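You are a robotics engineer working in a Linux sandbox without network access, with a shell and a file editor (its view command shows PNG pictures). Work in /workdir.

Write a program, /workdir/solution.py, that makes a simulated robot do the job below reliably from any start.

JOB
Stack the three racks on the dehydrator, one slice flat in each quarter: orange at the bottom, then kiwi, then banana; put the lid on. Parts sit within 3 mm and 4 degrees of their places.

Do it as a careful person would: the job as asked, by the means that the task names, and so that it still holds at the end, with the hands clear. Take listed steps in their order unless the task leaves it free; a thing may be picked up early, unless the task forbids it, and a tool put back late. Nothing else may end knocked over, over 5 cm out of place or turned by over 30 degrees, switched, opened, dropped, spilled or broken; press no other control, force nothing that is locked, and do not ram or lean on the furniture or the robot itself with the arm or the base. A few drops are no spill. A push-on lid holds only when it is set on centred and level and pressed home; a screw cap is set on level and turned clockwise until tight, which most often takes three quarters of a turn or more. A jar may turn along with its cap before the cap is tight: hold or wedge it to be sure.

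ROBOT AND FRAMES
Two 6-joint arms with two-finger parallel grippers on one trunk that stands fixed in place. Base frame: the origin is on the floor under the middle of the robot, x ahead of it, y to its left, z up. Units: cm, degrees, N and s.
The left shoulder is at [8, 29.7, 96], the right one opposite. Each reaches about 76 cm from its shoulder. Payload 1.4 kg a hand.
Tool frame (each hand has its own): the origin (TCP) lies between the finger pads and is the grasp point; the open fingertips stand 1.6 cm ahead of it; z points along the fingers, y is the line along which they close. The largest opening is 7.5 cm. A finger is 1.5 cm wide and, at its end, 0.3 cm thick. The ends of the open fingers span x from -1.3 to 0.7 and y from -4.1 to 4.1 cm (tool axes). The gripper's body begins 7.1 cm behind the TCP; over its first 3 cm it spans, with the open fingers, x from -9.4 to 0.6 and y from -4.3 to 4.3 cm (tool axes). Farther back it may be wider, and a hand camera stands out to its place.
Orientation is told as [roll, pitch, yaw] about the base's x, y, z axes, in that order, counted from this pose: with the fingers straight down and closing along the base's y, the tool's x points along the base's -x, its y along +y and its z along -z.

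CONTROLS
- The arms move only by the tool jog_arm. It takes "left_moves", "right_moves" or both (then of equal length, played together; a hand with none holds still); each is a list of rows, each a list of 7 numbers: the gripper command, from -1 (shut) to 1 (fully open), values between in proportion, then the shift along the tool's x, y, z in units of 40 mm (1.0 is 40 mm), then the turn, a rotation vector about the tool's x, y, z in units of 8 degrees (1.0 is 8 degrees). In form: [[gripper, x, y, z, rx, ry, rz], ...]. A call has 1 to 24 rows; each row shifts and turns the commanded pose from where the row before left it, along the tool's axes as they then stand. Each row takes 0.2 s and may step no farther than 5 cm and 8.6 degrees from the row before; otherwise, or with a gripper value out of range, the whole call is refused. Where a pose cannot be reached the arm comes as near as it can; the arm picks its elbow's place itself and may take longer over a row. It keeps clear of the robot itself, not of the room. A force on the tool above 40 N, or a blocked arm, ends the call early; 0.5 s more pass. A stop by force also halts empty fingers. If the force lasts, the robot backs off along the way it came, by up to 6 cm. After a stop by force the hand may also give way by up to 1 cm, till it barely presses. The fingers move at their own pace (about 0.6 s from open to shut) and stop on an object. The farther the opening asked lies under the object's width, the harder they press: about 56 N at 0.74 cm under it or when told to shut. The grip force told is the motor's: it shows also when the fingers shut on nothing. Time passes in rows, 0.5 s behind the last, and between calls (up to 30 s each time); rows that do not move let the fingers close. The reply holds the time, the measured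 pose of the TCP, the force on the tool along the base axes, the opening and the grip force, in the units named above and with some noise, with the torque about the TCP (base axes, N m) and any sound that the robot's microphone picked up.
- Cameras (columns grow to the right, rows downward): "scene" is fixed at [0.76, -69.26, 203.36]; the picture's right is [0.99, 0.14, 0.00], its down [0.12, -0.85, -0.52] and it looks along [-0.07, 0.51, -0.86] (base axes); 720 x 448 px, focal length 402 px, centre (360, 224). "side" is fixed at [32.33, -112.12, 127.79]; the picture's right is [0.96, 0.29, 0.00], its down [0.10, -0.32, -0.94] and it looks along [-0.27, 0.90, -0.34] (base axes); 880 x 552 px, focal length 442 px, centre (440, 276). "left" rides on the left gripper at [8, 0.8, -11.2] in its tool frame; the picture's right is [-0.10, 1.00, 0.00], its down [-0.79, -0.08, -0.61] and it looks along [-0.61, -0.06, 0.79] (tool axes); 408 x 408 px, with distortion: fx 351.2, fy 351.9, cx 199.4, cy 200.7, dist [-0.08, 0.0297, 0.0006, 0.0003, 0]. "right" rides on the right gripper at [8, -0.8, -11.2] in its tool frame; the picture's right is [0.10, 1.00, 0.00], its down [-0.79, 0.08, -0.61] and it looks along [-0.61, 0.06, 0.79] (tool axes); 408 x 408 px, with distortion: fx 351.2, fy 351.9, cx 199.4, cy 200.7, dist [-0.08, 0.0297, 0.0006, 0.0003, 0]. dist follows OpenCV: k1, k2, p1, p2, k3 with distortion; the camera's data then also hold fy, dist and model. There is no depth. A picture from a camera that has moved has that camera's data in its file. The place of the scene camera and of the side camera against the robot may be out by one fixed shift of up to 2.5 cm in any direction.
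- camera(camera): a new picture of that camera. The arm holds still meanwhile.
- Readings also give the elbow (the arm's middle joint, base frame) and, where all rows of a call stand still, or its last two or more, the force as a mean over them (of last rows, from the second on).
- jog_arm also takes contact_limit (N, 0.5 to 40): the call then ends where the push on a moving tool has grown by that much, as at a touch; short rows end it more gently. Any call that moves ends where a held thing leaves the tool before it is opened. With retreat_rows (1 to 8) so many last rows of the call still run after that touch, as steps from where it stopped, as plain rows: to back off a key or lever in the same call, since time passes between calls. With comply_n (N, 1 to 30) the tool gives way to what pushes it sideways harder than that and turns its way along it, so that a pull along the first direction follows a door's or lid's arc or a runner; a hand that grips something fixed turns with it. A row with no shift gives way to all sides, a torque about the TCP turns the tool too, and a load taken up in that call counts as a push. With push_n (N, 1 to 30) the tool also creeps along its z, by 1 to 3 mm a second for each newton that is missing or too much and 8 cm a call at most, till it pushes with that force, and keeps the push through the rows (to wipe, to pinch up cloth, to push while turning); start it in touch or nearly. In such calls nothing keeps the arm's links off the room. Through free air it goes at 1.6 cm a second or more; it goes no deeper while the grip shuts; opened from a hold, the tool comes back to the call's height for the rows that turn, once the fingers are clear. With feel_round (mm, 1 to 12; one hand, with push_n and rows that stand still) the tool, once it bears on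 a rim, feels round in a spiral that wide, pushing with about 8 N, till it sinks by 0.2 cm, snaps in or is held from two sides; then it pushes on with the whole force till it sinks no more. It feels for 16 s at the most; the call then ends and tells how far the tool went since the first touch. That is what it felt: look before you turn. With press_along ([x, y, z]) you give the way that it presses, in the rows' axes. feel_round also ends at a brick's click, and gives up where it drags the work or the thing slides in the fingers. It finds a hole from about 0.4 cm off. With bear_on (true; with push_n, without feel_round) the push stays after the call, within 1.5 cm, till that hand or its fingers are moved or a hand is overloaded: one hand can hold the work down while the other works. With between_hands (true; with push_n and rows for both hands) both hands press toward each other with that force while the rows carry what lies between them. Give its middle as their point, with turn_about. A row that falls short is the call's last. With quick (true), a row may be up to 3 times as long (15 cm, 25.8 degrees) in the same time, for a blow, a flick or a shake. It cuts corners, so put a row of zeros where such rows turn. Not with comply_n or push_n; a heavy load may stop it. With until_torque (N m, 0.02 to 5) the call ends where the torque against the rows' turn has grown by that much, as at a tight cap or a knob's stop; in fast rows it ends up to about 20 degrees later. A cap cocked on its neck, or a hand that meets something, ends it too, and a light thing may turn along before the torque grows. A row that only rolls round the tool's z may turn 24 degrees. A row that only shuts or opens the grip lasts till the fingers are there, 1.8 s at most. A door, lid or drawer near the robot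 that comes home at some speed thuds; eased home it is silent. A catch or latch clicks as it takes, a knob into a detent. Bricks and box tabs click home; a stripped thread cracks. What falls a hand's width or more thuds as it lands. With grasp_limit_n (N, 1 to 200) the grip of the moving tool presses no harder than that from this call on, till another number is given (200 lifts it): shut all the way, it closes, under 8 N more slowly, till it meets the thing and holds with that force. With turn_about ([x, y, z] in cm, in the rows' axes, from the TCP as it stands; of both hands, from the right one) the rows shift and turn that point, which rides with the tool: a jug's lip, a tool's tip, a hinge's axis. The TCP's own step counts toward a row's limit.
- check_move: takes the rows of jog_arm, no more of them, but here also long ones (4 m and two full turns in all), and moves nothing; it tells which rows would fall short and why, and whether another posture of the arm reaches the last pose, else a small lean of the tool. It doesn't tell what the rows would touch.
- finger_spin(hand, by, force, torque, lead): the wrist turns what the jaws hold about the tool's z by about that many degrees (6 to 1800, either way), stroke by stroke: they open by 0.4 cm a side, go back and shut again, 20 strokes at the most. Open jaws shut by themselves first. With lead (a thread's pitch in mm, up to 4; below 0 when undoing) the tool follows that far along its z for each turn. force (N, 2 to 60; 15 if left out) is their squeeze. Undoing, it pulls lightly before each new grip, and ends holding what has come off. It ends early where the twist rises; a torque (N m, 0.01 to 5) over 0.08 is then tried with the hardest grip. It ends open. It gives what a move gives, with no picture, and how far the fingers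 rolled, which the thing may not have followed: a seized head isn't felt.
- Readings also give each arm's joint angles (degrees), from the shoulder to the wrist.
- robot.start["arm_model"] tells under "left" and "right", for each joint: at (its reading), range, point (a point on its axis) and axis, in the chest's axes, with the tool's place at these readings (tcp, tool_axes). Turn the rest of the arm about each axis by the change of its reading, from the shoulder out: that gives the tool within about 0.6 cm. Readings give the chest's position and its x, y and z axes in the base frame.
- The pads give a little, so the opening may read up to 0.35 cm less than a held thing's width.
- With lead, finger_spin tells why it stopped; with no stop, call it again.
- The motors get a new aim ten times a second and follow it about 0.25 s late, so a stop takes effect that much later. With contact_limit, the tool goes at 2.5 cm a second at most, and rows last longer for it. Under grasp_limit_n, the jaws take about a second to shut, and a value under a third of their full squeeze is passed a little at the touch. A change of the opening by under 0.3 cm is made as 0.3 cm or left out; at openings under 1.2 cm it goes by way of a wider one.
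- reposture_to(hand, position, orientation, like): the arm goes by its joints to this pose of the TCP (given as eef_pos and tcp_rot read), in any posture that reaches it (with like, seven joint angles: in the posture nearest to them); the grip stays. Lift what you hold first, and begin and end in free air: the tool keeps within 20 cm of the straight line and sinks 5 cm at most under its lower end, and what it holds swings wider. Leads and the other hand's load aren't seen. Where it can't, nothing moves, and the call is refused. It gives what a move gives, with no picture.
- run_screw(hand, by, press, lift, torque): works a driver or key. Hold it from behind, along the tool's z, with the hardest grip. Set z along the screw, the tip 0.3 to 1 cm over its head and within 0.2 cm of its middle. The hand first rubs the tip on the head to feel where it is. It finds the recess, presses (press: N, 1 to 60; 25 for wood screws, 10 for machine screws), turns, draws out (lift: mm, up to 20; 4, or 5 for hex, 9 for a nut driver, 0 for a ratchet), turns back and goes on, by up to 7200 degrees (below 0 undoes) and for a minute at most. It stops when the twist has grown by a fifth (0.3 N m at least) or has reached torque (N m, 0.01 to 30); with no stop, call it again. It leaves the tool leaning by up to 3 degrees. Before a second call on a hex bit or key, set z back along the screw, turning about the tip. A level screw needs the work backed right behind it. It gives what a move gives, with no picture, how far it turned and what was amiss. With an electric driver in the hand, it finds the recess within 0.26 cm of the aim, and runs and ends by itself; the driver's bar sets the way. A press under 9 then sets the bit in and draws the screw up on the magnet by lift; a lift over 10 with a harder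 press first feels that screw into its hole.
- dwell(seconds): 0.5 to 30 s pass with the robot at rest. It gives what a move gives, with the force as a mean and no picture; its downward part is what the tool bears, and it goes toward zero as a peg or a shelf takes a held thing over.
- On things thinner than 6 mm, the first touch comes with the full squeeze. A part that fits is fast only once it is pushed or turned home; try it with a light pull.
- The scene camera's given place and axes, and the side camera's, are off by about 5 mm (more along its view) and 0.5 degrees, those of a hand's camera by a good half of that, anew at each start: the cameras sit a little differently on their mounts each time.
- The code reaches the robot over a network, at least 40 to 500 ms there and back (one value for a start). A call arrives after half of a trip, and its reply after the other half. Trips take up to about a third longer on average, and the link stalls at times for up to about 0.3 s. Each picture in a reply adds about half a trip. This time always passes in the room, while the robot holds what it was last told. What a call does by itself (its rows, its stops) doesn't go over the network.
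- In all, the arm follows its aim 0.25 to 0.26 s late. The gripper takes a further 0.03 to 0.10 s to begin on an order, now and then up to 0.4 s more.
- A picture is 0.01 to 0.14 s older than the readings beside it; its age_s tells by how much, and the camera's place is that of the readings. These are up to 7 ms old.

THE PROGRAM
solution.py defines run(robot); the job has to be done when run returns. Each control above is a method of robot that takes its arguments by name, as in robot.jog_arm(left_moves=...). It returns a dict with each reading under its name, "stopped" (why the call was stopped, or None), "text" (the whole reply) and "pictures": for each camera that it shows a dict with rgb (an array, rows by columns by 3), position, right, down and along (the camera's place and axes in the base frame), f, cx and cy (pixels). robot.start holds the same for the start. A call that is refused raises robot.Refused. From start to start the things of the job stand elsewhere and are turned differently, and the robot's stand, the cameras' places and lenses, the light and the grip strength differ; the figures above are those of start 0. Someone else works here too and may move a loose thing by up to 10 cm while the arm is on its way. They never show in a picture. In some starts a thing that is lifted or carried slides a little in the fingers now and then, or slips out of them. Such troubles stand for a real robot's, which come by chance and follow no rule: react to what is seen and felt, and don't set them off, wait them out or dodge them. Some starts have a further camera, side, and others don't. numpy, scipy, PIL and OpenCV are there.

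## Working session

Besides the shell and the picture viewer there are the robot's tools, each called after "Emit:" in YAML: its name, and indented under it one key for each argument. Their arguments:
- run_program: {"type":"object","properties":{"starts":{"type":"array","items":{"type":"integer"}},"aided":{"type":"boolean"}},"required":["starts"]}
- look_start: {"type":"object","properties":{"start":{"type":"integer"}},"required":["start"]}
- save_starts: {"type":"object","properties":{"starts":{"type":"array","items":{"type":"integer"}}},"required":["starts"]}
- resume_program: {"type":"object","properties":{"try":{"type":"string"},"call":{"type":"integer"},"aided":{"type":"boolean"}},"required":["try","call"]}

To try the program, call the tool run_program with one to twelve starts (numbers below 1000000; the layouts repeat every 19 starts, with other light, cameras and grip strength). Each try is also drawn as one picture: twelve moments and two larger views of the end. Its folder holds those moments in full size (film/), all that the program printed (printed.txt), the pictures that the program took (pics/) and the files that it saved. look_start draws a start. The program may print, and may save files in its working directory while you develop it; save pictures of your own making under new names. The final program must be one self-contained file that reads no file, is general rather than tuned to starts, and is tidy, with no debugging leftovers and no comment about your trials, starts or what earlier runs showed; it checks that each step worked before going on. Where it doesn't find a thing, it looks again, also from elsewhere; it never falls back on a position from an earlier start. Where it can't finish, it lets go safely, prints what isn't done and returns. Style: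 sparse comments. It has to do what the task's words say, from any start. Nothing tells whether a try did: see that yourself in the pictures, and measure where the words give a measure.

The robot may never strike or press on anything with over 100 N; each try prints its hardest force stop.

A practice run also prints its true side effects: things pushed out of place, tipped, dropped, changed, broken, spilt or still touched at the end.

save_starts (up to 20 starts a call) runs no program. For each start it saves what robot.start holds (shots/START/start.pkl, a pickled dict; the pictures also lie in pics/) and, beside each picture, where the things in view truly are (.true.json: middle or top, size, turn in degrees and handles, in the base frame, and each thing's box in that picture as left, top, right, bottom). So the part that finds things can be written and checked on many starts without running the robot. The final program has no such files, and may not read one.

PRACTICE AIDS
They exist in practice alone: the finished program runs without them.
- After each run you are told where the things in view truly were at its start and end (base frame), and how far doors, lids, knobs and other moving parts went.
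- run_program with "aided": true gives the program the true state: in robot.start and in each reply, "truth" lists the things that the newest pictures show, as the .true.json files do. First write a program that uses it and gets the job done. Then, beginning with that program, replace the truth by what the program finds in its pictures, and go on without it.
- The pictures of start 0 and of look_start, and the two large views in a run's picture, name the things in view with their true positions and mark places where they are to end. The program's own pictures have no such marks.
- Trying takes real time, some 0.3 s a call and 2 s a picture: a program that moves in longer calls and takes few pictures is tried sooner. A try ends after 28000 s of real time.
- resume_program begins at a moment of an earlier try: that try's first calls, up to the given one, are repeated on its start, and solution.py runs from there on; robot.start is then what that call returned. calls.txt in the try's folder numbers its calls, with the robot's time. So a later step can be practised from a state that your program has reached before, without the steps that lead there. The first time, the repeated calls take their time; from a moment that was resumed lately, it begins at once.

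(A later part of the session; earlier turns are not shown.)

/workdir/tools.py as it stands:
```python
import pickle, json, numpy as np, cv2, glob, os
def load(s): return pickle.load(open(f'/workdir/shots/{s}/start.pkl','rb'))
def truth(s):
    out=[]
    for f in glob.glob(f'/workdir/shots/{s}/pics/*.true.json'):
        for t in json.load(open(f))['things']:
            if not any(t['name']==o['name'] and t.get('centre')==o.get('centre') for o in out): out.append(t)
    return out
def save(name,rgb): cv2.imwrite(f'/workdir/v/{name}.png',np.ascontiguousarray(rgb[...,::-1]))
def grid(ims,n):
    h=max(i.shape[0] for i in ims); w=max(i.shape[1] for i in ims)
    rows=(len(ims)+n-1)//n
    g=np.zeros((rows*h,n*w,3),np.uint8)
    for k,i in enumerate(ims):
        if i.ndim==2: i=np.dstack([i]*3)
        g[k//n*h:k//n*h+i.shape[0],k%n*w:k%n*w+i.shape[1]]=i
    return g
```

```bash
cd /workdir; mkdir -p src; cat > src/kin.py <<'EOF'
import math

import cv2
import numpy as np
from scipy import ndimage, optimize
from scipy.spatial.transform import Rotation

UP = np.array([0.0, 0.0, 1.0])
FINGERS_DOWN = np.diag([-1.0, 1.0, -1.0])


# ---------------------------------------------------------------- geometry

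def rot(vector):
    return cv2.Rodrigues(np.asarray(vector, float).reshape(3, 1))[0]


def rotvec(matrix):
    return Rotation.from_matrix(matrix).as_rotvec()


def turn(degrees):
    return rot(UP * math.radians(degrees))


def pose(rotation=None, position=(0, 0, 0)):
    out = np.eye(4)
    if rotation is not None:
        out[:3, :3] = rotation
    out[:3, 3] = position
    return out


def inv(frame):
    return pose(frame[:3, :3].T, -frame[:3, :3].T @ frame[:3, 3])


def apply(frame, points):
    return np.asarray(points, float) @ frame[:3, :3].T + frame[:3, 3]


def shifted(frame, by):
    return pose(frame[:3, :3], frame[:3, 3] + np.asarray(by, float))


def wrap(angle, period=360.0):
    return (angle + period / 2) % period - period / 2


def heading(vector):
    return math.degrees(math.atan2(vector[1], vector[0]))


def tool_pose(position, yaw, lean):
    """Fingers leaning from straight down toward the heading `yaw`, closing level."""
    return pose(turn(yaw) @ rot([0, -math.radians(lean), 0]) @ FINGERS_DOWN, position)


def between(a, b, share):
    spin = rotvec(a[:3, :3].T @ b[:3, :3])
    return pose(a[:3, :3] @ rot(spin * share), a[:3, 3] + share * (b[:3, 3] - a[:3, 3]))


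def distance(a, b):
    """Centimetres and degrees between two poses."""
    angle = np.linalg.norm(rotvec(a[:3, :3].T @ b[:3, :3]))
    return float(np.linalg.norm(a[:3, 3] - b[:3, 3])), math.degrees(angle)


class Kinematics:
    """Closed-form model of one arm: a swivel, three parallel joints and a two-axis wrist."""

    JOINTS = [0, 1, 3, 4, 5, 6]

    def __init__(self, model, chest):
        def column(name):
            return np.array([model[name][j] for j in self.JOINTS], float)

        self.at, self.range = column("at"), column("range")
        self.points = apply(chest, column("point"))
        axes = column("axis") @ chest[:3, :3].T
        self.axes = axes / np.linalg.norm(axes, axis=1, keepdims=True)
        tool = Rotation.from_matrix(np.array(model["tool_axes"]).T).as_matrix()
        self.home = chest @ pose(tool, model["tcp"])
        self.foot = self.points[0]
        self.wrist = apply(inv(self.home), self._wrist_centre())
        self.shoulder_out = np.linalg.norm((self.points[1] - self.foot)[:2])
        self.upper, self.fore = np.linalg.norm(np.diff(self.points[1:4], axis=0), axis=1)
        self.link = np.linalg.norm(self._wrist_centre() - self.points[3])
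        self.signs = np.sign([self.axes[0][2], 1, 1, 1, 1, 1])
        self.zero = self._angles(self.home)[0]
        for j in range(1, 6):
            nudged = self._angles(self.forward(self.at + np.eye(6)[j]))[0]
            self.signs[j] = np.sign(wrap(nudged[j] - self.zero[j]))

    def _wrist_centre(self):
        return self.points[4] + self.axes[4] * ((self.points[5] - self.points[4]) @ self.axes[4])

    def frames(self, joints):
        out, frame = [], np.eye(4)
        for point, axis, angle in zip(self.points, self.axes, np.radians(joints - self.at)):
            spin = rot(axis * angle)
            frame = frame @ pose(spin, point - spin @ point)
            out.append(frame)
        return out

    def forward(self, joints):
        return self.frames(joints)[-1] @ self.home

    def _angles(self, tool):
        centre = apply(tool, self.wrist)
        swivel = heading(centre - self.foot)
        local = turn(-swivel) @ tool[:3, :3]
        along = local[:, 2]
        side = math.asin(np.clip(along[1], -1, 1))
        pitch = math.atan2(along[0], -along[2])
        radial = np.array([math.cos(pitch), 0, math.sin(pitch)])
        roll = math.atan2(radial @ local[:, 1], -radial @ local[:, 0])
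        out = np.linalg.norm((centre - self.foot)[:2]) - self.shoulder_out - self.link * math.sin(pitch)
        up = centre[2] - self.points[1][2] + self.link * math.cos(pitch)
        span = math.hypot(out, up)
        cosine = (span ** 2 - self.upper ** 2 - self.fore ** 2) / (2 * self.upper * self.fore)
        bend = math.acos(np.clip(cosine, -1, 1))
        lift = math.atan2(up, out) + math.atan2(self.fore * math.sin(bend), self.upper + self.fore * math.cos(bend))
        angles = [swivel, *np.degrees([lift, bend, pitch - lift + bend, side, roll])]
        return np.array(angles), self.upper + self.fore - span

    def inverse(self, tool):
        """Joint readings for a pose, and the centimetres of reach left over."""
        angles, slack = self._angles(tool)
        return self.at + self.signs * wrap(angles - self.zero), slack

    def margin(self, tool):
        """How far a pose lies inside the workspace, in centimetres or fifths of degrees."""
        joints, slack = self.inverse(tool)
        room = np.minimum(joints - self.range[:, 0], self.range[:, 1] - joints).min()
        return min(slack, room / 5)
EOF
python3 -c "
import sys; sys.path.insert(0,'src')
from kin import *
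from tools import *
np.set_printoptions(precision=2,suppress=True,linewidth=150)
d=load(0)
ch=pose(np.array(d['chest axes']).T,d['chest position'])
for h in ('left','right'):
    K=Kinematics(d['arm_model'][h],ch)
    print(K.wrist,K.upper,K.fore,K.link,K.shoulder_out,K.signs,K.zero,K.at)
    rng=np.random.default_rng(0)
    for i in range(4):
        q=K.at+rng.uniform(-40,40,6); print(q,K.inverse(K.forward(q)))
K=Kinematics(d['arm_model']['left'],ch)
for z in (75,77,85,89,93,97,105):
    row=[]
    for lean in (0,10,20,30,35,40,45,50,55,60,70):
        rs=[r for r in np.arange(10,85,.25) if K.margin(tool_pose([6+r,30,z],0,lean))>0.3]
        row.append(f'{lean}:{min(rs):.0f}-{max(rs):.1f}' if rs else f'{lean}:-')
    print(z,' '.join(row))
"

```

```text
[ -4.4    0.   -16.63] 26.400526509901276 25.23197574507395 7.401147853627889 1.9969977466186593 [-1. -1.  1. -1.  1. -1.] [-7.26 88.4  86.83 -1.84 -0.25 -7.09] [  7.26   1.62 100.58  78.08  89.75   7.09]
[ 18.22 -16.8   63.86  39.4  114.81  40.11] (array([ 18.22, -16.79,  63.87,  39.39, 114.81,  40.11]), np.float64(4.857825545437606))
[ 15.79  19.98 104.07 112.89 115.02 -32.69] (array([ 15.79,  19.98, 104.06, 112.9 , 115.02, -32.69]), np.float64(15.211484309748343))
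[ 35.85 -35.69 118.95  52.13 118.8   10.41] (array([ 35.85, -35.69, 118.95,  52.13, 118.81,  10.41]), np.float64(20.259720860711635))
[ -8.76  -4.57  62.85  48.02 103.4   18.87] (array([ -8.76,  -4.57,  62.86,  48.01, 103.4 ,  18.86]), np.float64(4.667841573919723))
[ -4.4    0.   -16.64] 26.398499957383947 25.23295860576004 7.397802402475404 2.004894012161242 [ 1. -1.  1. -1. -1.  1.] [-18.6   84.14  83.1   -1.22  -0.47 -18.3 ] [-18.61   5.89  96.83  77.46  90.47 -18.31]
[ -7.65 -12.53  60.11  38.78 115.53  14.71] (array([ -7.65, -12.52,  60.11,  38.78, 115.54,  14.7 ]), np.float64(4.169093137679866))
[-10.08  24.25 100.32 112.27 115.74 -58.09] (array([-10.08,  24.24, 100.31, 112.28, 115.73, -58.1 ]), np.float64(14.040235565917726))
[  9.98 -31.42 115.2   51.51 119.52 -14.99] (array([  9.99, -31.42, 115.2 ,  51.52, 119.54, -14.99]), np.float64(18.941740038870314))
[-34.63  -0.3   59.1   47.4  104.12  -6.53] (array([-34.63,  -0.29,  59.11,  47.39, 104.13,  -6.54]), np.float64(3.994187323131719))
75 0:10-48.8 10:10-53.0 20:15-57.2 30:19-61.2 35:21-63.2 40:23-65.2 45:25-67.0 50:26-68.8 55:28-70.2 60:33-71.5 70:42-73.5
77 0:10-48.5 10:10-52.8 20:14-57.0 30:18-61.2 35:21-63.2 40:23-65.2 45:25-67.0 50:27-68.8 55:28-70.2 60:30-71.8 70:41-73.8
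85 0:10-47.0 10:10-51.2 20:10-55.5 30:10-60.0 35:10-62.2 40:12-64.2 45:14-66.2 50:22-68.2 55:26-70.0 60:28-71.5 70:32-74.2
89 0:10-45.5 10:10-50.0 20:10-54.2 30:10-58.8 35:10-61.0 40:10-63.2 45:12-65.5 50:14-67.5 55:16-69.2 60:23-71.0 70:30-74.0
93 0:10-42.8 10:10-48.2 20:10-52.8 30:10-57.2 35:10-59.8 40:10-62.0 45:10-64.2 50:12-66.2 55:15-68.2 60:17-70.2 70:21-73.5
97 0:10-39.0 10:10-45.8 20:10-50.8 30:10-55.5 35:10-57.8 40:10-60.2 45:10-62.5 50:10-64.8 55:12-67.0 60:14-69.0 70:19-72.5
105 0:- 10:16-34.8 20:11-44.5 30:10-50.2 35:10-52.8 40:10-55.5 45:10-58.0 50:10-60.5 55:11-63.0 60:12-65.5 70:14-69.8
```

```bash
cd /workdir; cat > src/exp_common.py <<'EOF'

import pickle
LOG = []

def reading(reply, hand):
    r = np.radians(reply[f"{hand}_tcp_rot"])
    return pose(Rotation.from_euler("xyz", r).as_matrix() @ FINGERS_DOWN, reply[f"{hand}_eef_pos"])

def euler(frame):
    return Rotation.from_matrix(frame[:3, :3] @ FINGERS_DOWN).as_euler("xyz", degrees=True).tolist()

class XArm:
    def __init__(self, robot, hand):
        self.robot, self.hand = robot, hand
        s = robot.start
        self.kin = Kinematics(s["arm_model"][hand], pose(np.array(s["chest axes"]).T, s["chest position"]))
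        self.cmd = reading(s, hand); self.now = self.cmd.copy(); self.grip = 1.0; self.last = s
    def note(self, r, what):
        self.last = r
        self.now = reading(r, self.hand)
        d = self.now[:3,3]-self.cmd[:3,3]
        a = np.degrees(rotvec(self.now[:3,:3] @ self.cmd[:3,:3].T))
        print(self.hand[0], what, 't', r['time'], 'cmd', self.cmd[:3,3].round(2), 'off', d.round(2), a.round(1), 'F', r[f'{self.hand}_ft_force'], 'gap', r[f'{self.hand}_finger_gap'], r[f'{self.hand}_grasp_force'], r['stopped'], list(r.get('pictures') or []))
        LOG.append(dict(what=what, hand=self.hand, cmd=self.cmd.copy(), reply=r))
    def move(self, goal, step=3.0, spin=6.0, rest=0, **kw):
        d, a = distance(self.cmd, goal)
        n = max(1, math.ceil(d/step), math.ceil(a/spin))
        path = [between(self.cmd, goal, (i+1)/n) for i in range(n)] + [goal]*rest
        while path:
            part, path = path[:24], path[24:]
            rows = []
            for p in part:
                rel = inv(self.cmd) @ p
                rows.append([self.grip, *(rel[:3,3]/4), *(np.degrees(rotvec(rel[:3,:3]))/8)])
                self.cmd = p
            r = self.robot.jog_arm(**{f"{self.hand}_moves": [[float(x) for x in row] for row in rows]}, **kw)
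            self.note(r, 'move')
            if r['stopped']: break
        return r
    def repose(self, goal):
        r = self.robot.reposture_to(hand=self.hand, position=goal[:3,3].tolist(), orientation=euler(goal))
        self.cmd = goal; self.note(r, 'repose'); return r
    def pic(self, cam=None):
        r = self.robot.camera(camera=cam or self.hand); self.note(r, 'pic'); return r
def dump():
    pickle.dump(LOG, open('log.pkl','wb'))
EOF
cat > src/exp1.py <<'EOF'

def run(robot):
    np.set_printoptions(precision=2, suppress=True, linewidth=200)
    LOG.append(dict(what='start', reply=robot.start))
    L, R = XArm(robot,'left'), XArm(robot,'right')
    try:
        r = L.move(L.cmd); print(r['text']); print(r.keys())
        L.move(L.cmd); L.move(L.cmd)
        # base at 50.6, 27.7
        for p, yaw, lean in [((44,28,97),0,10),((44,28,92),0,0),((46,28,88),0,20),((48,28,87),0,40),((46,22,88),30,25),
                             ((44,48,92),25,10),((44,50,85),25,10),((46,50,81),25,25),((45,50,80),25,40),((48,53,80),0,0),
                             ((48,53,95),10,10),((60,55,92),25,45),((62,55,84),25,40),((45,30,97),0,10)]:
            L.move(tool_pose(p,yaw,lean), rest=2)
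            r = L.pic()
        print(r['text']); print(r.get('truth'))
        L.move(L.cmd); L.move(L.cmd)
        L.pic('scene'); L.pic('side')
        L.repose(tool_pose((40,50,97),30,10)); L.move(L.cmd); L.move(L.cmd)
        for p, yaw, lean in [((40,-20,95),0,10),((42,-8,88),30,10),((44,-5,80),30,10),((48,-5,80),30,30),((55,-20,88),10,30),((62,-20,82),10,40),((60,-18,80),0,45)]:
            R.move(tool_pose(p,yaw,lean), rest=2)
            r = R.pic()
        R.pic('scene'); R.pic('side')
        R.grip = -1; R.move(tool_pose((50,-25,92),0,30), rest=3); R.pic()
        R.grip = 0; R.move(R.cmd, rest=3); R.pic()
    finally:
        dump()
EOF
cat src/kin.py src/exp_common.py src/exp1.py > solution.py
```

```text
(no output)
```

Emit:
run_program:
  starts: [1]
  aided: true

```text
start 1: the program crashed; ended at 6 s after 5 calls; force stops 0; side effects: none; picture: runs/003_start1/film.png
truly, at the start (base frame, cm): dehydrator base middle [50.6, 27.7, 78.2], turned -89.0 degrees; drying rack middle [48.6, 51.5, 76.0], turned -94.0 degrees; orange slice middle [56.1, 9.2, 75.0], turned 87.0 degrees; orange slice middle [55.8, 1.8, 75.0], turned 137.0 degrees; orange slice middle [55.4, -5.6, 75.0], turned -173.0 degrees; orange slice middle [55.0, -13.0, 75.0], turned -123.0 degrees; drying rack middle [72.8, 58.5, 76.0], turned -177.0 degrees; kiwi slice middle [49.1, 9.6, 75.0], turned 87.0 degrees; kiwi slice middle [48.8, 2.2, 75.0], turned 137.0 degrees; kiwi slice middle [48.4, -5.2, 75.0], turned -173.0 degrees; kiwi slice middle [48.0, -12.6, 75.0], turned -123.0 degrees; drying rack middle [49.1, 74.2, 76.0], turned -15.0 degrees; banana slice middle [43.2, 9.9, 75.1], turned 87.0 degrees; banana slice middle [42.8, 2.5, 75.1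], turned 137.0 degrees; banana slice middle [42.4, -4.9, 75.1], turned -173.0 degrees; banana slice middle [42.0, -12.3, 75.1], turned -123.0 degrees
truly, at the end (base frame, cm): dehydrator base middle [50.6, 27.7, 78.2], turned -89.0 degrees; drying rack middle [48.6, 51.5, 76.0], turned -94.0 degrees; orange slice middle [56.1, 9.2, 75.0], turned 87.0 degrees; orange slice middle [55.8, 1.8, 75.0], turned 137.0 degrees; orange slice middle [55.4, -5.6, 75.0], turned -173.0 degrees; orange slice middle [55.0, -13.0, 75.0], turned -123.0 degrees; drying rack middle [72.8, 58.5, 76.0], turned -177.0 degrees; kiwi slice middle [49.1, 9.6, 75.0], turned 87.0 degrees; kiwi slice middle [48.8, 2.2, 75.0], turned 137.0 degrees; kiwi slice middle [48.4, -5.2, 75.0], turned -173.0 degrees; kiwi slice middle [48.0, -12.6, 75.0], turned -123.0 degrees; drying rack middle [49.1, 74.2, 76.0], turned -15.0 degrees; banana slice middle [43.2, 9.9, 75.1], turned 87.0 degrees; banana slice middle [42.8, 2.5, 75.1], turned 137.0 degrees; banana slice middle [42.4, -4.9, 75.1], turned -173.0 degrees; banana slice middle [42.0, -12.3, 75.1], turned -123.0 degrees
l move t 0.9 cmd [32.1  23.3  98.96] off [0.01 0.01 0.  ] [0. 0. 0.] F [0.2, -0.9, 0.0] gap 7.52 0.1 None []
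time: 0.9
left_eef_pos: [32.11, 23.31, 98.96]
left_tcp_rot: [0.2, -0.4, -0.2]
left_ft_force: [0.2, -0.9, 0.0]
left_mean force: [0.17, 0.1, 0.15]
left_ft_torque: [0.01, 0.0, 0.02]
left_finger_gap: 7.52
left_grasp_force: 0.1
left_joint angles: [12.6, 8.4, 0.0, 93.3, 77.9, 90.3, 12.3]
left_elbow: [11.7, 28.7, 122.11]
right_eef_pos: [29.69, -39.8, 98.73]
right_tcp_rot: [-0.5, 0.5, -0.2]
right_ft_force: [-0.5, -0.1, -1.0]
right_mean force: [0.13, -0.28, -0.17]
right_ft_torque: [-0.01, -0.02, 0.02]
right_finger_gap: 7.52
right_grasp_force: 0.2
right_joint angles: [-18.9, 5.8, 0.0, 96.9, 77.6, 90.6, -18.7]
right_elbow: [10.42, -31.5, 122.29]
left joints allow a turn about the tool's z of: [140.0, -110.0]
chest position: [0.01, -0.01, 96.0]
chest axes: [[1.0, 0.0, 0.0], [0.0, 1.0, 0.0], [0.0, 0.0, 1.0]]
dict_keys(['stopped', 'text', 'time', 'left_eef_pos', 'left_tcp_rot', 'left_ft_force', 'left_mean force', 'left_ft_torque', 'left_finger_gap', 'left_grasp_force', 'left_joint angles', 'left_elbow', 'right_eef_pos', 'right_tcp_rot', 'right_ft_force', 'right_mean force', 'right_ft_torque', 'right_finger_gap', 'right_grasp_force', 'right_joint angles', 'right_elbow', "left joints allow a turn about the tool's z of", 'chest position', 'chest axes', 'truth', 'pictures'])
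l move t 1.9 cmd [32.1  23.3  98.96] off [0.01 0.01 0.  ] [0. 0. 0.] F [-0.9, -0.1, 0.1] gap 7.52 0.0 None []
l move t 2.8 cmd [32.1  23.3  98.96] off [0.01 0.01 0.  ] [0. 0. 0.] F [-0.2, 0.8, 0.0] gap 7.52 0.0 None []
l move t 5.0 cmd [44. 28. 97.] off [-0.04  0.14  0.  ] [-0.   0.   0.3] F [-1.0, 0.1, -0.3] gap 7.52 0.1 None []
Traceback (most recent call last):
  File "solution.py", line 197, in run
    r = L.pic()
  File "solution.py", line 181, in pic
    r = self.robot.camera(camera=cam or self.hand); self.note(r, 'pic'); return r
                                                    ~~~~~~~~~^^^^^^^^^^
  File "solution.py", line 157, in note
    self.now = reading(r, self.hand)
               ~~~~~~~^^^^^^^^^^^^^^
  File "solution.py", line 143, in reading
    r = np.radians(reply[f"{hand}_tcp_rot"])
                   ~~~~~^^^^^^^^^^^^^^^^^^^
KeyError: 'left_tcp_rot'
```

```bash
cd /workdir; python3 - <<'EOF'
s=open('src/exp_common.py').read()
s=s.replace("""        r = self.robot.camera(camera=cam or self.hand); self.note(r, 'pic'); return r""","""        r = self.robot.camera(camera=cam or self.hand)
        LOG.append(dict(what='pic', hand=self.hand, cam=cam or self.hand, cmd=self.cmd.copy(), now=self.now.copy(), last=self.last, reply=r)); return r""")
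open('src/exp_common.py','w').write(s)
s=open('src/exp1.py').read()
s=s.replace("r = L.move(L.cmd); print(r['text']); print(r.keys())","L.move(L.cmd)").replace("print(r.get('truth'))","print(r.keys())")
open('src/exp1.py','w').write(s)
EOF
cat src/kin.py src/exp_common.py src/exp1.py > solution.py
```

```text
(no output)
```

Emit:
run_program:
  starts: [1]
  aided: true

```text
start 1: the program ran to its end; ended at 70 s after 58 calls; force stops 0; side effects: none; picture: runs/004_start1/film.png
truly, at the start (base frame, cm): dehydrator base middle [50.6, 27.7, 78.2], turned -89.0 degrees; drying rack middle [48.6, 51.5, 76.0], turned -94.0 degrees; orange slice middle [56.1, 9.2, 75.0], turned 87.0 degrees; orange slice middle [55.8, 1.8, 75.0], turned 137.0 degrees; orange slice middle [55.4, -5.6, 75.0], turned -173.0 degrees; orange slice middle [55.0, -13.0, 75.0], turned -123.0 degrees; drying rack middle [72.8, 58.5, 76.0], turned -177.0 degrees; kiwi slice middle [49.1, 9.6, 75.0], turned 87.0 degrees; kiwi slice middle [48.8, 2.2, 75.0], turned 137.0 degrees; kiwi slice middle [48.4, -5.2, 75.0], turned -173.0 degrees; kiwi slice middle [48.0, -12.6, 75.0], turned -123.0 degrees; drying rack middle [49.1, 74.2, 76.0], turned -15.0 degrees; banana slice middle [43.2, 9.9, 75.1], turned 87.0 degrees; banana slice middle [42.8, 2.5, 75.1], turned 137.0 degrees; banana slice middle [42.4, -4.9, 75.1], turned -173.0 degrees; banana slice middle [42.0, -12.3, 75.1], turned -123.0 degrees
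truly, at the end (base frame, cm): dehydrator base middle [50.6, 27.7, 78.2], turned -89.0 degrees; drying rack middle [48.6, 51.5, 76.0], turned -94.0 degrees; orange slice middle [56.1, 9.2, 75.0], turned 87.0 degrees; orange slice middle [55.8, 1.8, 75.0], turned 137.0 degrees; orange slice middle [55.4, -5.6, 75.0], turned -173.0 degrees; orange slice middle [55.0, -13.0, 75.0], turned -123.0 degrees; drying rack middle [72.8, 58.5, 76.0], turned -177.0 degrees; kiwi slice middle [49.1, 9.6, 75.0], turned 87.0 degrees; kiwi slice middle [48.8, 2.2, 75.0], turned 137.0 degrees; kiwi slice middle [48.4, -5.2, 75.0], turned -173.0 degrees; kiwi slice middle [48.0, -12.6, 75.0], turned -123.0 degrees; drying rack middle [49.1, 74.2, 76.0], turned -15.0 degrees; banana slice middle [43.2, 9.9, 75.1], turned 87.0 degrees; banana slice middle [42.8, 2.5, 75.1], turned 137.0 degrees; banana slice middle [42.4, -4.9, 75.1], turned -173.0 degrees; banana slice middle [42.0, -12.3, 75.1], turned -123.0 degrees
 [-0.9, 0.3, 0.6] gap 7.52 0.1 None []
l move t 22.4 cmd [46. 50. 81.] off [-0.05 -0.01 -0.28] [-0.1  0.5 -0.3] F [1.1, 0.1, -1.3] gap 7.52 0.0 None []
l move t 24.6 cmd [45. 50. 80.] off [-0.17 -0.1  -0.26] [-0.   0.4  0.1] F [1.1, -0.3, -0.5] gap 7.52 0.2 None []
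l move t 27.9 cmd [48. 53. 80.] off [ 0.11 -0.1   0.07] [-0.3 -0.6  0.1] F [-1.3, -1.1, -0.3] gap 7.52 0.1 None []
l move t 30.6 cmd [48. 53. 95.] off [ 1.65  0.87 -0.09] [ 2.5 -4.3 -0.3] F [-1.2, -1.2, -0.9] gap 7.52 0.1 None []
l move t 33.6 cmd [60. 55. 92.] off [-0.29 -0.09 -0.53] [-0.2  0.4 -0.5] F [-0.4, -0.2, 0.8] gap 7.52 0.1 None []
l move t 35.8 cmd [62. 55. 84.] off [-0.15  0.06  0.16] [ 0.1 -0.2 -0.2] F [-2.6, -1.0, 0.3] gap 7.52 0.2 None []
l move t 39.6 cmd [45. 30. 97.] off [ 0.01  0.03 -0.27] [ 0.1  0.1 -0.3] F [0.1, -1.0, -1.4] gap 7.52 0.2 None []
taken
dict_keys(['stopped', 'text', 'taken', 'truth', 'pictures'])
l move t 41.0 cmd [45. 30. 97.] off [ 0.01  0.04 -0.27] [ 0.1  0.1 -0.3] F [0.8, 0.5, -0.9] gap 7.52 0.0 None []
l move t 41.9 cmd [45. 30. 97.] off [ 0.01  0.04 -0.27] [ 0.1  0.1 -0.3] F [0.3, 0.0, -0.6] gap 7.52 0.0 None []
l repose t 44.1 cmd [40. 50. 97.] off [0.16 0.13 0.07] [ 0.3 -0.4 -0.4] F [1.4, 1.7, 1.0] gap 7.52 0.1 None []
l move t 45.0 cmd [40. 50. 97.] off [0.07 0.17 0.02] [ 0.3 -0.3 -0.3] F [1.6, -0.1, 0.1] gap 7.52 0.2 None []
l move t 46.0 cmd [40. 50. 97.] off [0.07 0.17 0.02] [ 0.3 -0.3 -0.3] F [0.1, -1.1, 0.6] gap 7.52 0.0 None []
r move t 48.8 cmd [ 40. -20.  95.] off [-0.11  0.12  0.11] [0.2 0.1 0.2] F [-1.2, -0.2, -1.8] gap 7.52 0.1 None []
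r move t 51.4 cmd [42. -8. 88.] off [-0.12 -0.21  0.3 ] [-0.2  0.2 -0.4] F [-2.0, -1.4, 0.4] gap 7.52 0.0 None []
r move t 53.6 cmd [44. -5. 80.] off [-0.21 -0.17  0.17] [-0.1  0.3  0. ] F [-0.5, -0.9, 0.3] gap 7.52 0.1 None []
r move t 56.0 cmd [48. -5. 80.] off [-0.23 -0.11 -0.13] [-0.3  0.3 -0.1] F [1.4, 0.4, 0.1] gap 7.52 0.1 None []
r move t 58.9 cmd [ 55. -20.  88.] off [-0.13 -0.13  0.02] [-0.1 -0.3  0.5] F [-1.4, 0.0, -0.1] gap 7.52 0.0 None []
r move t 61.3 cmd [ 62. -20.  82.] off [-0.25 -0.07 -0.07] [-0.2  0.4 -0.1] F [-2.1, -0.7, 0.6] gap 7.52 0.1 None []
r move t 63.3 cmd [ 60. -18.  80.] off [-0.17  0.1  -0.15] [-0.1  0.5  0.4] F [1.1, 0.7, -0.8] gap 7.52 0.1 None []
r move t 67.2 cmd [ 50. -25.  92.] off [ 0.08 -0.05 -0.11] [-0.2  0.  -0.3] F [-1.5, 0.0, -0.4] gap 0.0 45.9 None []
r move t 69.5 cmd [ 50. -25.  92.] off [ 0.07  0.   -0.11] [-0.3 -0.  -0.2] F [-0.3, 0.1, -0.3] gap 3.8 0.0 None []
```

```bash
cd /workdir; ls runs/004_start1 runs/004_start1/pics | head -30; head -12 runs/004_start1/printed.txt; python3 -c "
from tools import *
L=pickle.load(open('runs/004_start1/log.pkl','rb'))
P=[l for l in L if l['what']=='pic']
ims=[l['reply']['pictures'][l['cam']]['rgb'] for l in P if l['cam']=='left']
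save('e1',grid(ims,4))
ims=[l['reply']['pictures'][l['cam']]['rgb'] for l in P if l['cam']=='right']
save('e2',grid(ims,3))
print(P[0]['reply']['taken'])
"
```

```text
runs/004_start1:
calls.txt
film
film.png
log.pkl
pics
printed.txt
solution.py

runs/004_start1/pics:
000_left.json
000_left.png
000_right.json
000_right.png
000_scene.json
000_scene.png
000_side.json
000_side.png
006_left.json
006_left.png
008_left.json
008_left.png
010_left.json
010_left.png
013_left.json
013_left.png
015_left.json
015_left.png
018_left.json
018_left.png
l move t 0.9 cmd [32.1  23.3  98.96] off [0.01 0.01 0.  ] [0. 0. 0.] F [0.2, -0.9, 0.0] gap 7.52 0.1 None []
l move t 1.9 cmd [32.1  23.3  98.96] off [0.01 0.01 0.  ] [0. 0. 0.] F [-0.9, -0.1, 0.1] gap 7.52 0.0 None []
l move t 2.9 cmd [32.1  23.3  98.96] off [0.01 0.01 0.  ] [0. 0. 0.] F [-0.2, 0.8, 0.0] gap 7.52 0.0 None []
l move t 5.0 cmd [44. 28. 97.] off [-0.06  0.14 -0.05] [-0.   0.1  0.2] F [-2.5, 0.1, -1.2] gap 7.52 0.1 None []
l move t 7.1 cmd [44. 28. 92.] off [0.06 0.06 0.09] [ 0.3 -0.6  0.1] F [-2.3, -0.2, -0.1] gap 7.52 0.0 None []
l move t 9.4 cmd [46. 28. 88.] off [-0.26  0.   -0.13] [-0.2  0.7 -0.1] F [2.1, 0.4, -0.5] gap 7.52 0.2 None []
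l move t 11.8 cmd [48. 28. 87.] off [-0.08 -0.03 -0.14] [-0.3  0.4  0. ] F [2.1, -0.7, -0.7] gap 7.52 0.2 None []
l move t 14.6 cmd [46. 22. 88.] off [ 0.11 -0.05  0.07] [-0.3 -0.2 -0.5] F [-2.0, 0.4, -0.9] gap 7.52 0.0 None []
l move t 18.1 cmd [44. 48. 92.] off [0.13 0.04 0.07] [ 0.3 -0.2  0.3] F [-0.8, -0.8, -0.6] gap 7.52 0.1 None []
l move t 20.2 cmd [44. 50. 85.] off [ 0.04 -0.16  0.2 ] [ 0.2 -0.   0.2] F [-0.9, 0.3, 0.6] gap 7.52 0.1 None []
l move t 22.4 cmd [46. 50. 81.] off [-0.05 -0.01 -0.28] [-0.1  0.5 -0.3] F [1.1, 0.1, -1.3] gap 7.52 0.0 None []
l move t 24.6 cmd [45. 50. 80.] off [-0.17 -0.1  -0.26] [-0.   0.4  0.1] F [1.1, -0.3, -0.5] gap 7.52 0.2 None []
```

View /workdir/v/e1.png

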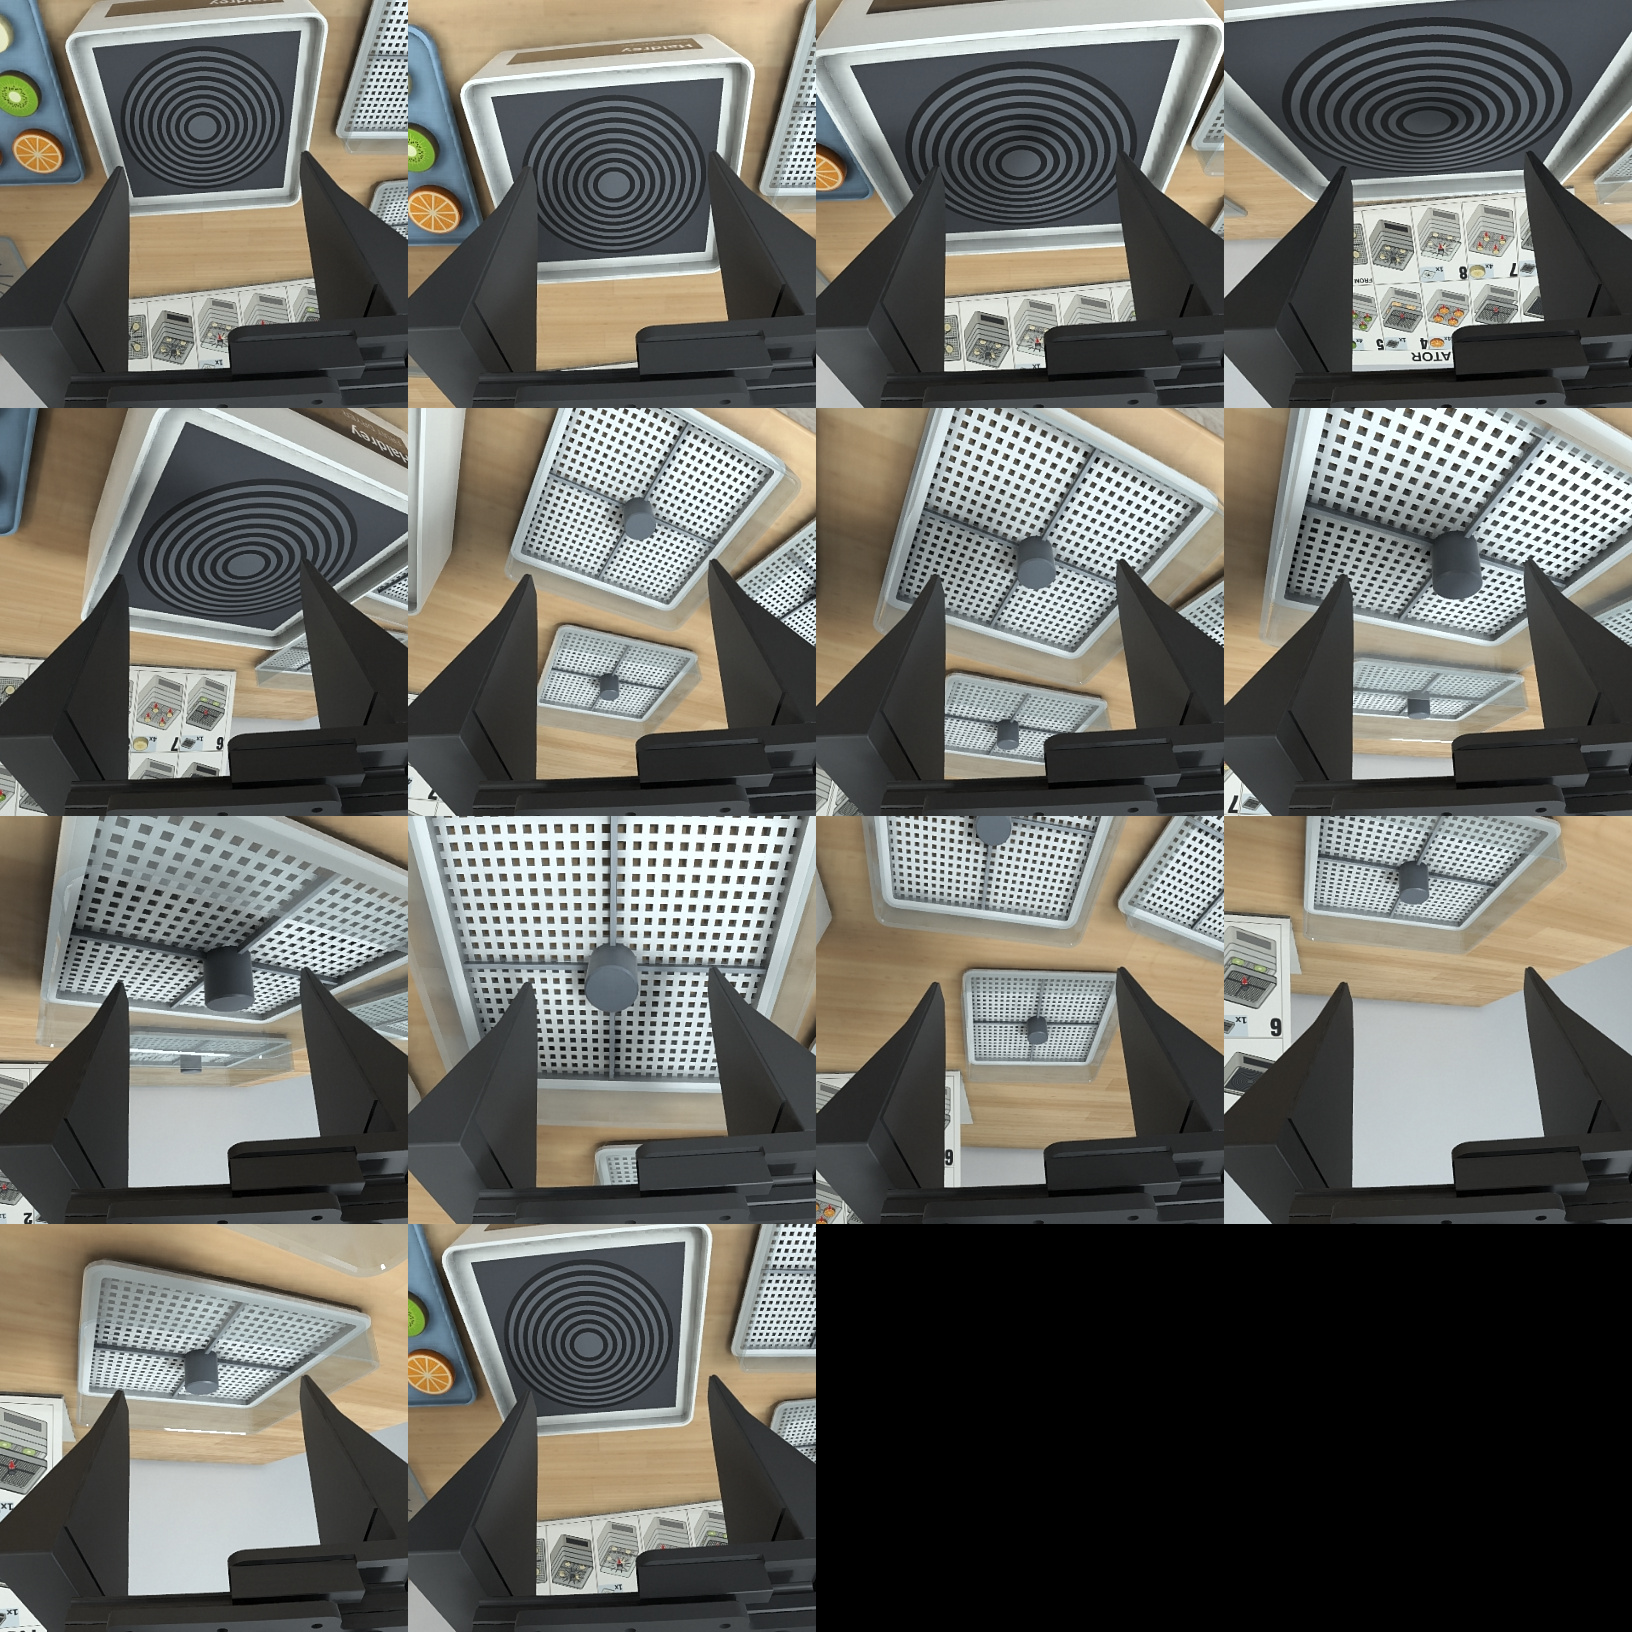

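View /workdir/v/e2.png

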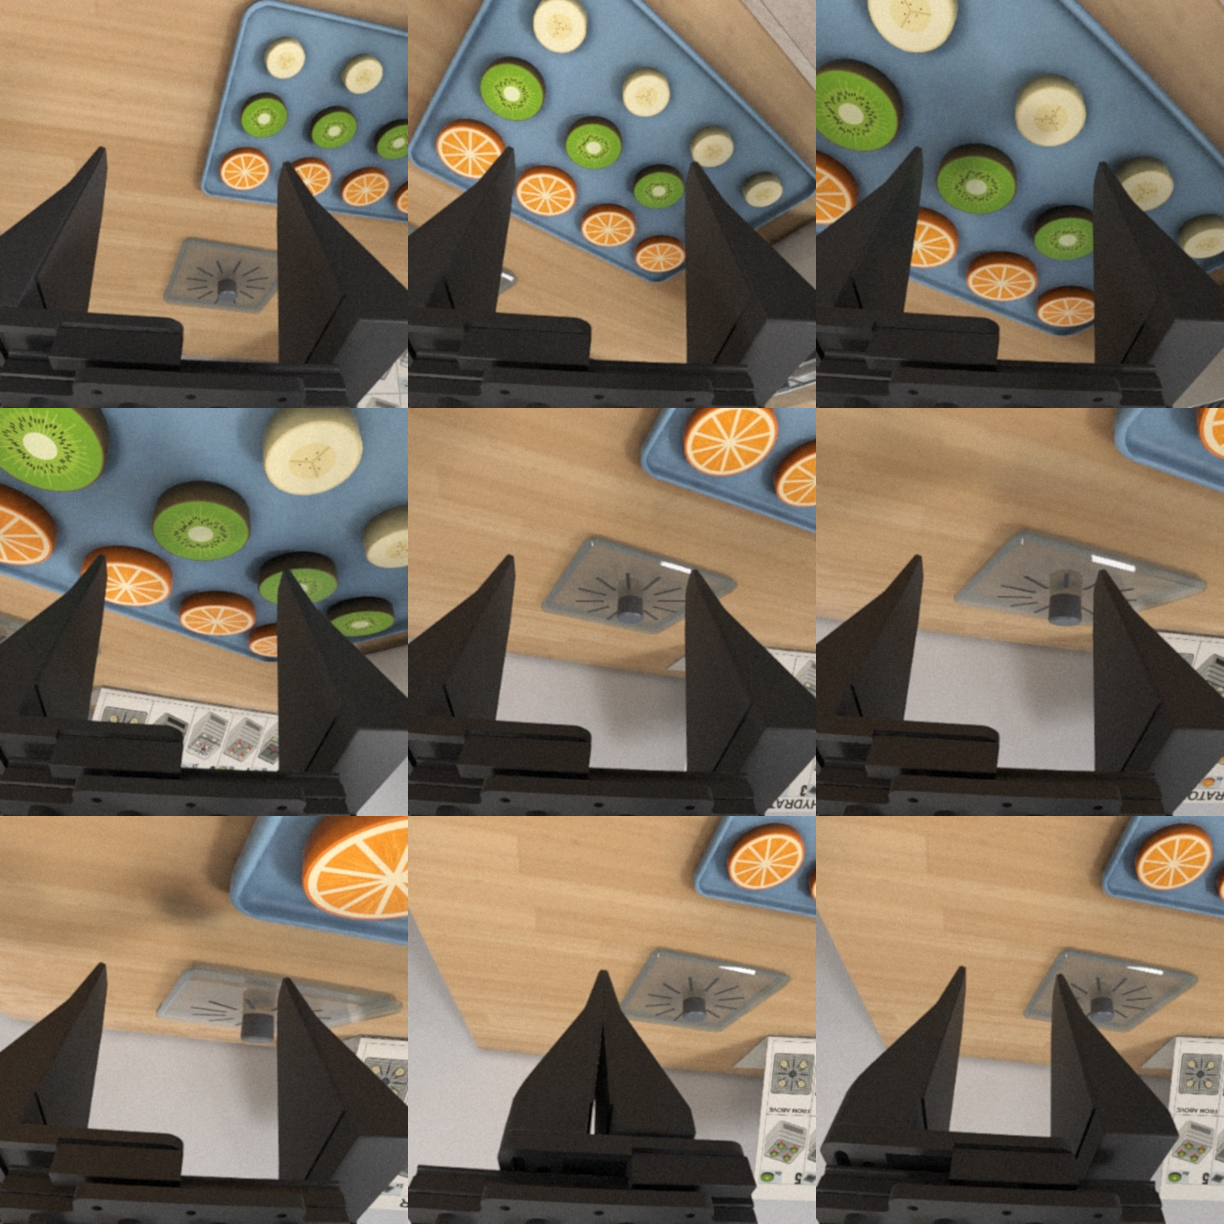

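```bash
cd /workdir; python3 -c "
from tools import *
L=pickle.load(open('runs/004_start1/log.pkl','rb'))
P=[l for l in L if l['what']=='pic']
ims=[l['reply']['pictures'][l['cam']]['rgb'] for l in P if l['cam']=='left']
z=lambda im:cv2.resize(im[:290,:],None,fx=2.2,fy=2.2,interpolation=cv2.INTER_CUBIC)
save('e1',grid([z(ims[1]),z(ims[6]),z(ims[8]),z(ims[12])],2))
"
```

```text
(no output)
```

View /workdir/v/e1.png

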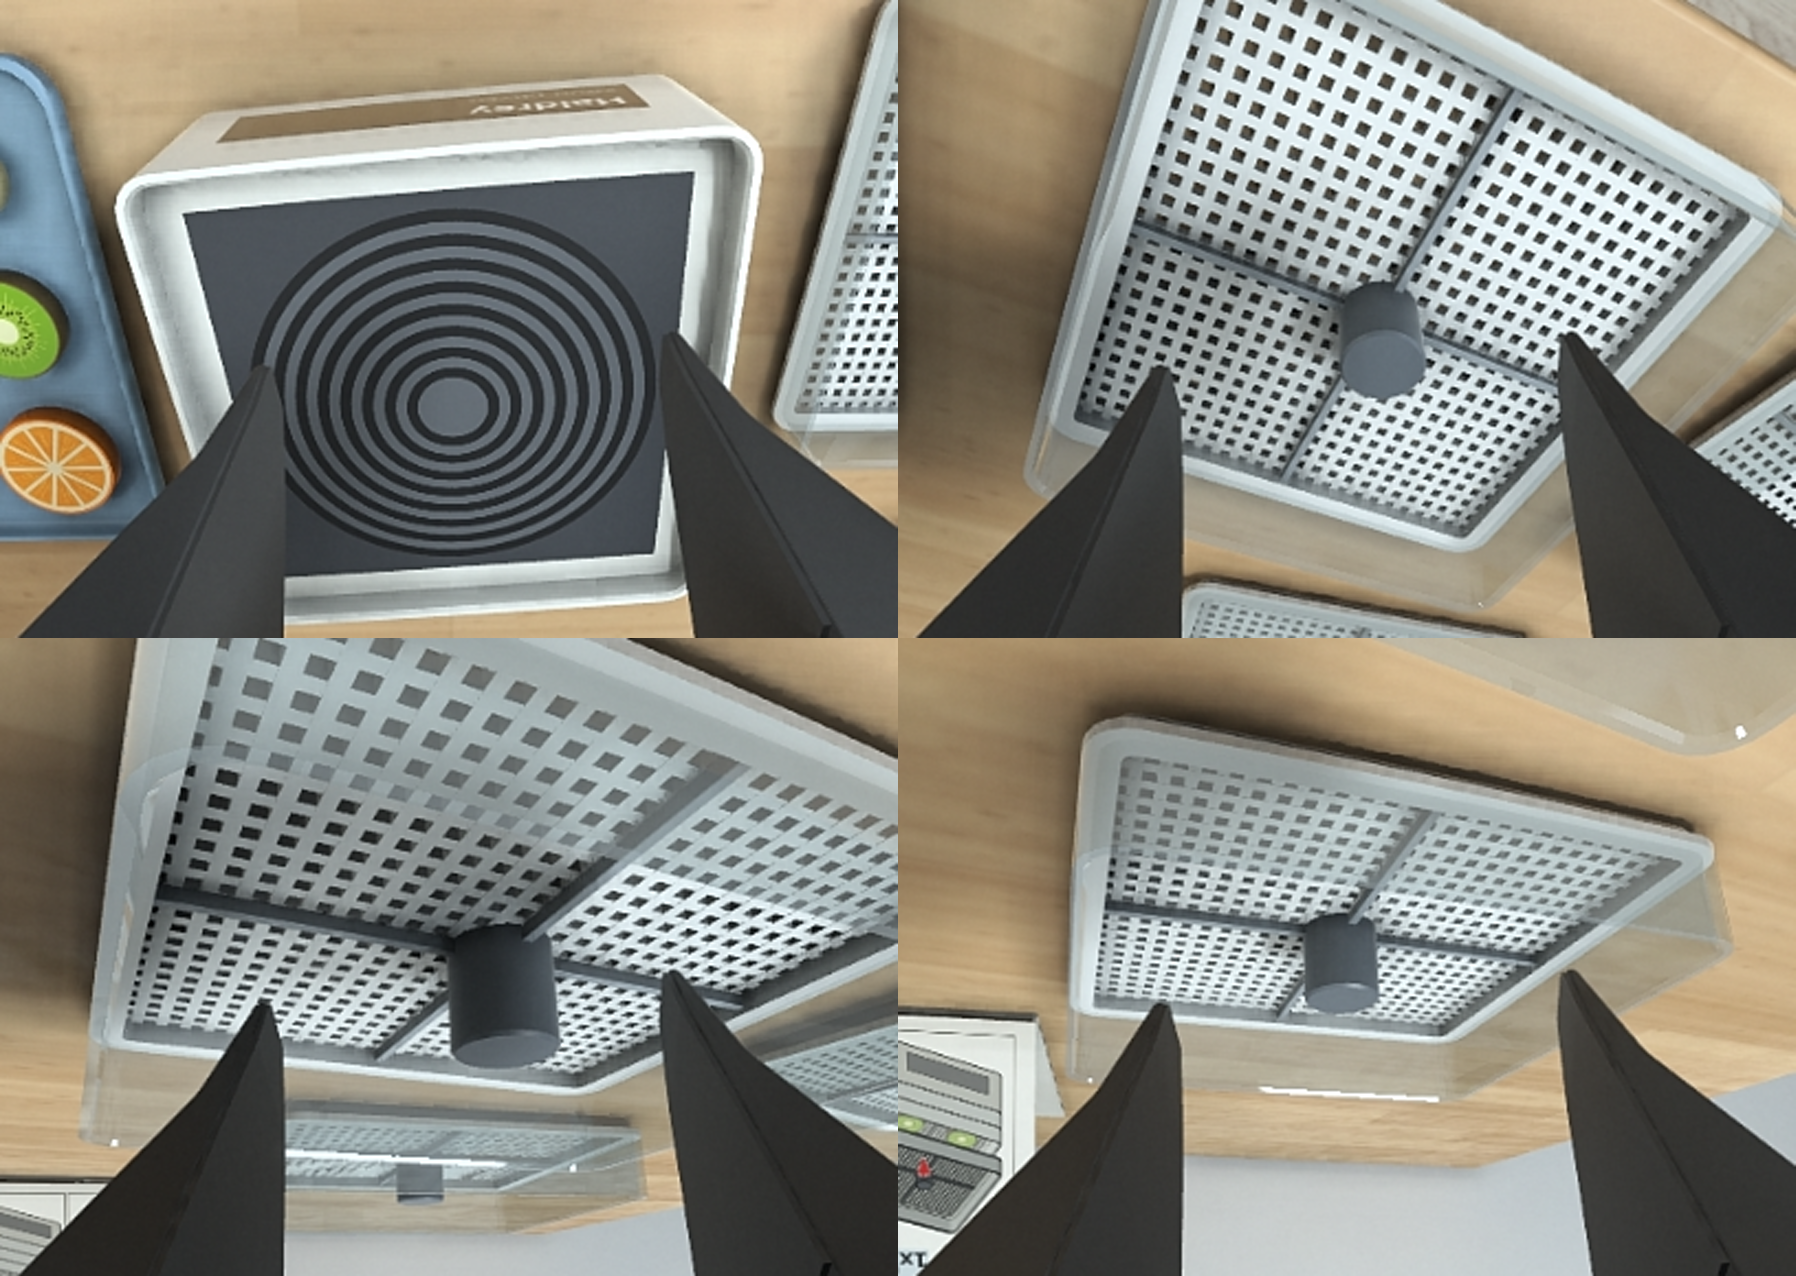

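```bash
cd /workdir; cat >> tools.py <<'EOF'
import sys; sys.path.insert(0,'/workdir/src')
np.set_printoptions(precision=2,suppress=True,linewidth=180)
def pics(run,cam=None):
    L=pickle.load(open(glob.glob(f'/workdir/runs/{run:03d}_*')[0]+'/log.pkl','rb'))
    return [l for l in L if l['what']=='pic' and (cam is None or l['cam']==cam)]
def KD(p):
    return np.array([[p['f'],0,p['cx']],[0,p.get('fy',p['f']),p['cy']],[0,0,1.]]), np.array(p.get('dist',np.zeros(5)),float)
def campose(p):
    from kin import pose, Rotation
    return pose(Rotation.from_matrix(np.array([p['right'],p['down'],p['along']]).T).as_matrix(),p['position'])
def rectify(p,T,half,res,z=0):
    K,D=KD(p); g=np.arange(-half,half,res)+res/2
    X,Y=np.meshgrid(g,g); P=np.stack([X,Y,np.full_like(X,z)],-1).reshape(-1,3)@T[:3,:3].T+T[:3,3]
    uv=cv2.projectPoints(P,np.zeros(3),np.zeros(3),K,D)[0].reshape(len(g),len(g),2).astype(np.float32)
    return cv2.remap(p['rgb'],uv[...,0],uv[...,1],cv2.INTER_CUBIC)
EOF
cat > a1.py <<'EOF'
from tools import *
from kin import *
P=pics(4,'left')
def pnp(p,obj,img):
    K,D=KD(p); ok,r,t=cv2.solvePnP(np.array(obj,float),np.array(img,float),K,D,flags=cv2.SOLVEPNP_IPPE); r,t=cv2.solvePnPRefineLM(np.array(obj,float),np.array(img,float),K,D,r,t); return pose(rot(r),t.ravel())
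p=P[13]['reply']['pictures']['left']
g=cv2.cvtColor(p['rgb'],cv2.COLOR_RGB2GRAY)
c=np.array([[62,38],[277,17],[270,183],[111,195]],np.float32).reshape(-1,1,2)
a=7.5
T=pnp(p,[[-a,-a,0],[-a,a,0],[a,a,0],[a,-a,0]],c[:,0]); print(campose(p)@T)
i1=rectify(p,T,11,.025)
p=P[5]['reply']['pictures']['left']
# hole grid by growing from detected blobs
def holes(p):
    g=cv2.cvtColor(p['rgb'],cv2.COLOR_RGB2GRAY).astype(np.float32)
    d=cv2.GaussianBlur(g,(0,0),4)-cv2.GaussianBlur(g,(0,0),1.2)
    m=(d==ndimage.maximum_filter(d,5))&(d>25)
    ys,xs=np.nonzero(m); return np.stack([xs,ys],1).astype(float)
cor=np.array([[779-408,470-408],[668-408,599-408],[526-408,558-408]],float)
p=P[6]['reply']['pictures']['left']
img=np.array([[1750-898,212],[1468-898,538],[1076-898,420],[1513-898,92],[1137-898,226]])/2.2
a=8
T=pnp(p,[[-a,a,0],[a,a,0],[a,-a,0],[-a,0,0],[0,-a,0]],img); print(campose(p)@T)
i2=rectify(p,T,11,.025)
for im in (i1,i2):
    for k in range(-10,11):
        x=int((k+11)/.025); cv2.line(im,(x,0),(x,12),(255,0,0),1); cv2.line(im,(0,x),(12,x),(255,0,0),1)
save('e1',grid([i1,i2],2))
EOF
python3 a1.py
```

```text
[[ 1.    0.02 -0.07 51.83]
 [-0.02  1.    0.01 28.09]
 [ 0.07 -0.01  1.   82.24]
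 [ 0.    0.    0.    1.  ]]
[[ 0.99  0.08 -0.07 48.96]
 [-0.08  1.   -0.06 53.29]
 [ 0.07  0.06  1.   75.58]
 [ 0.    0.    0.    1.  ]]
```

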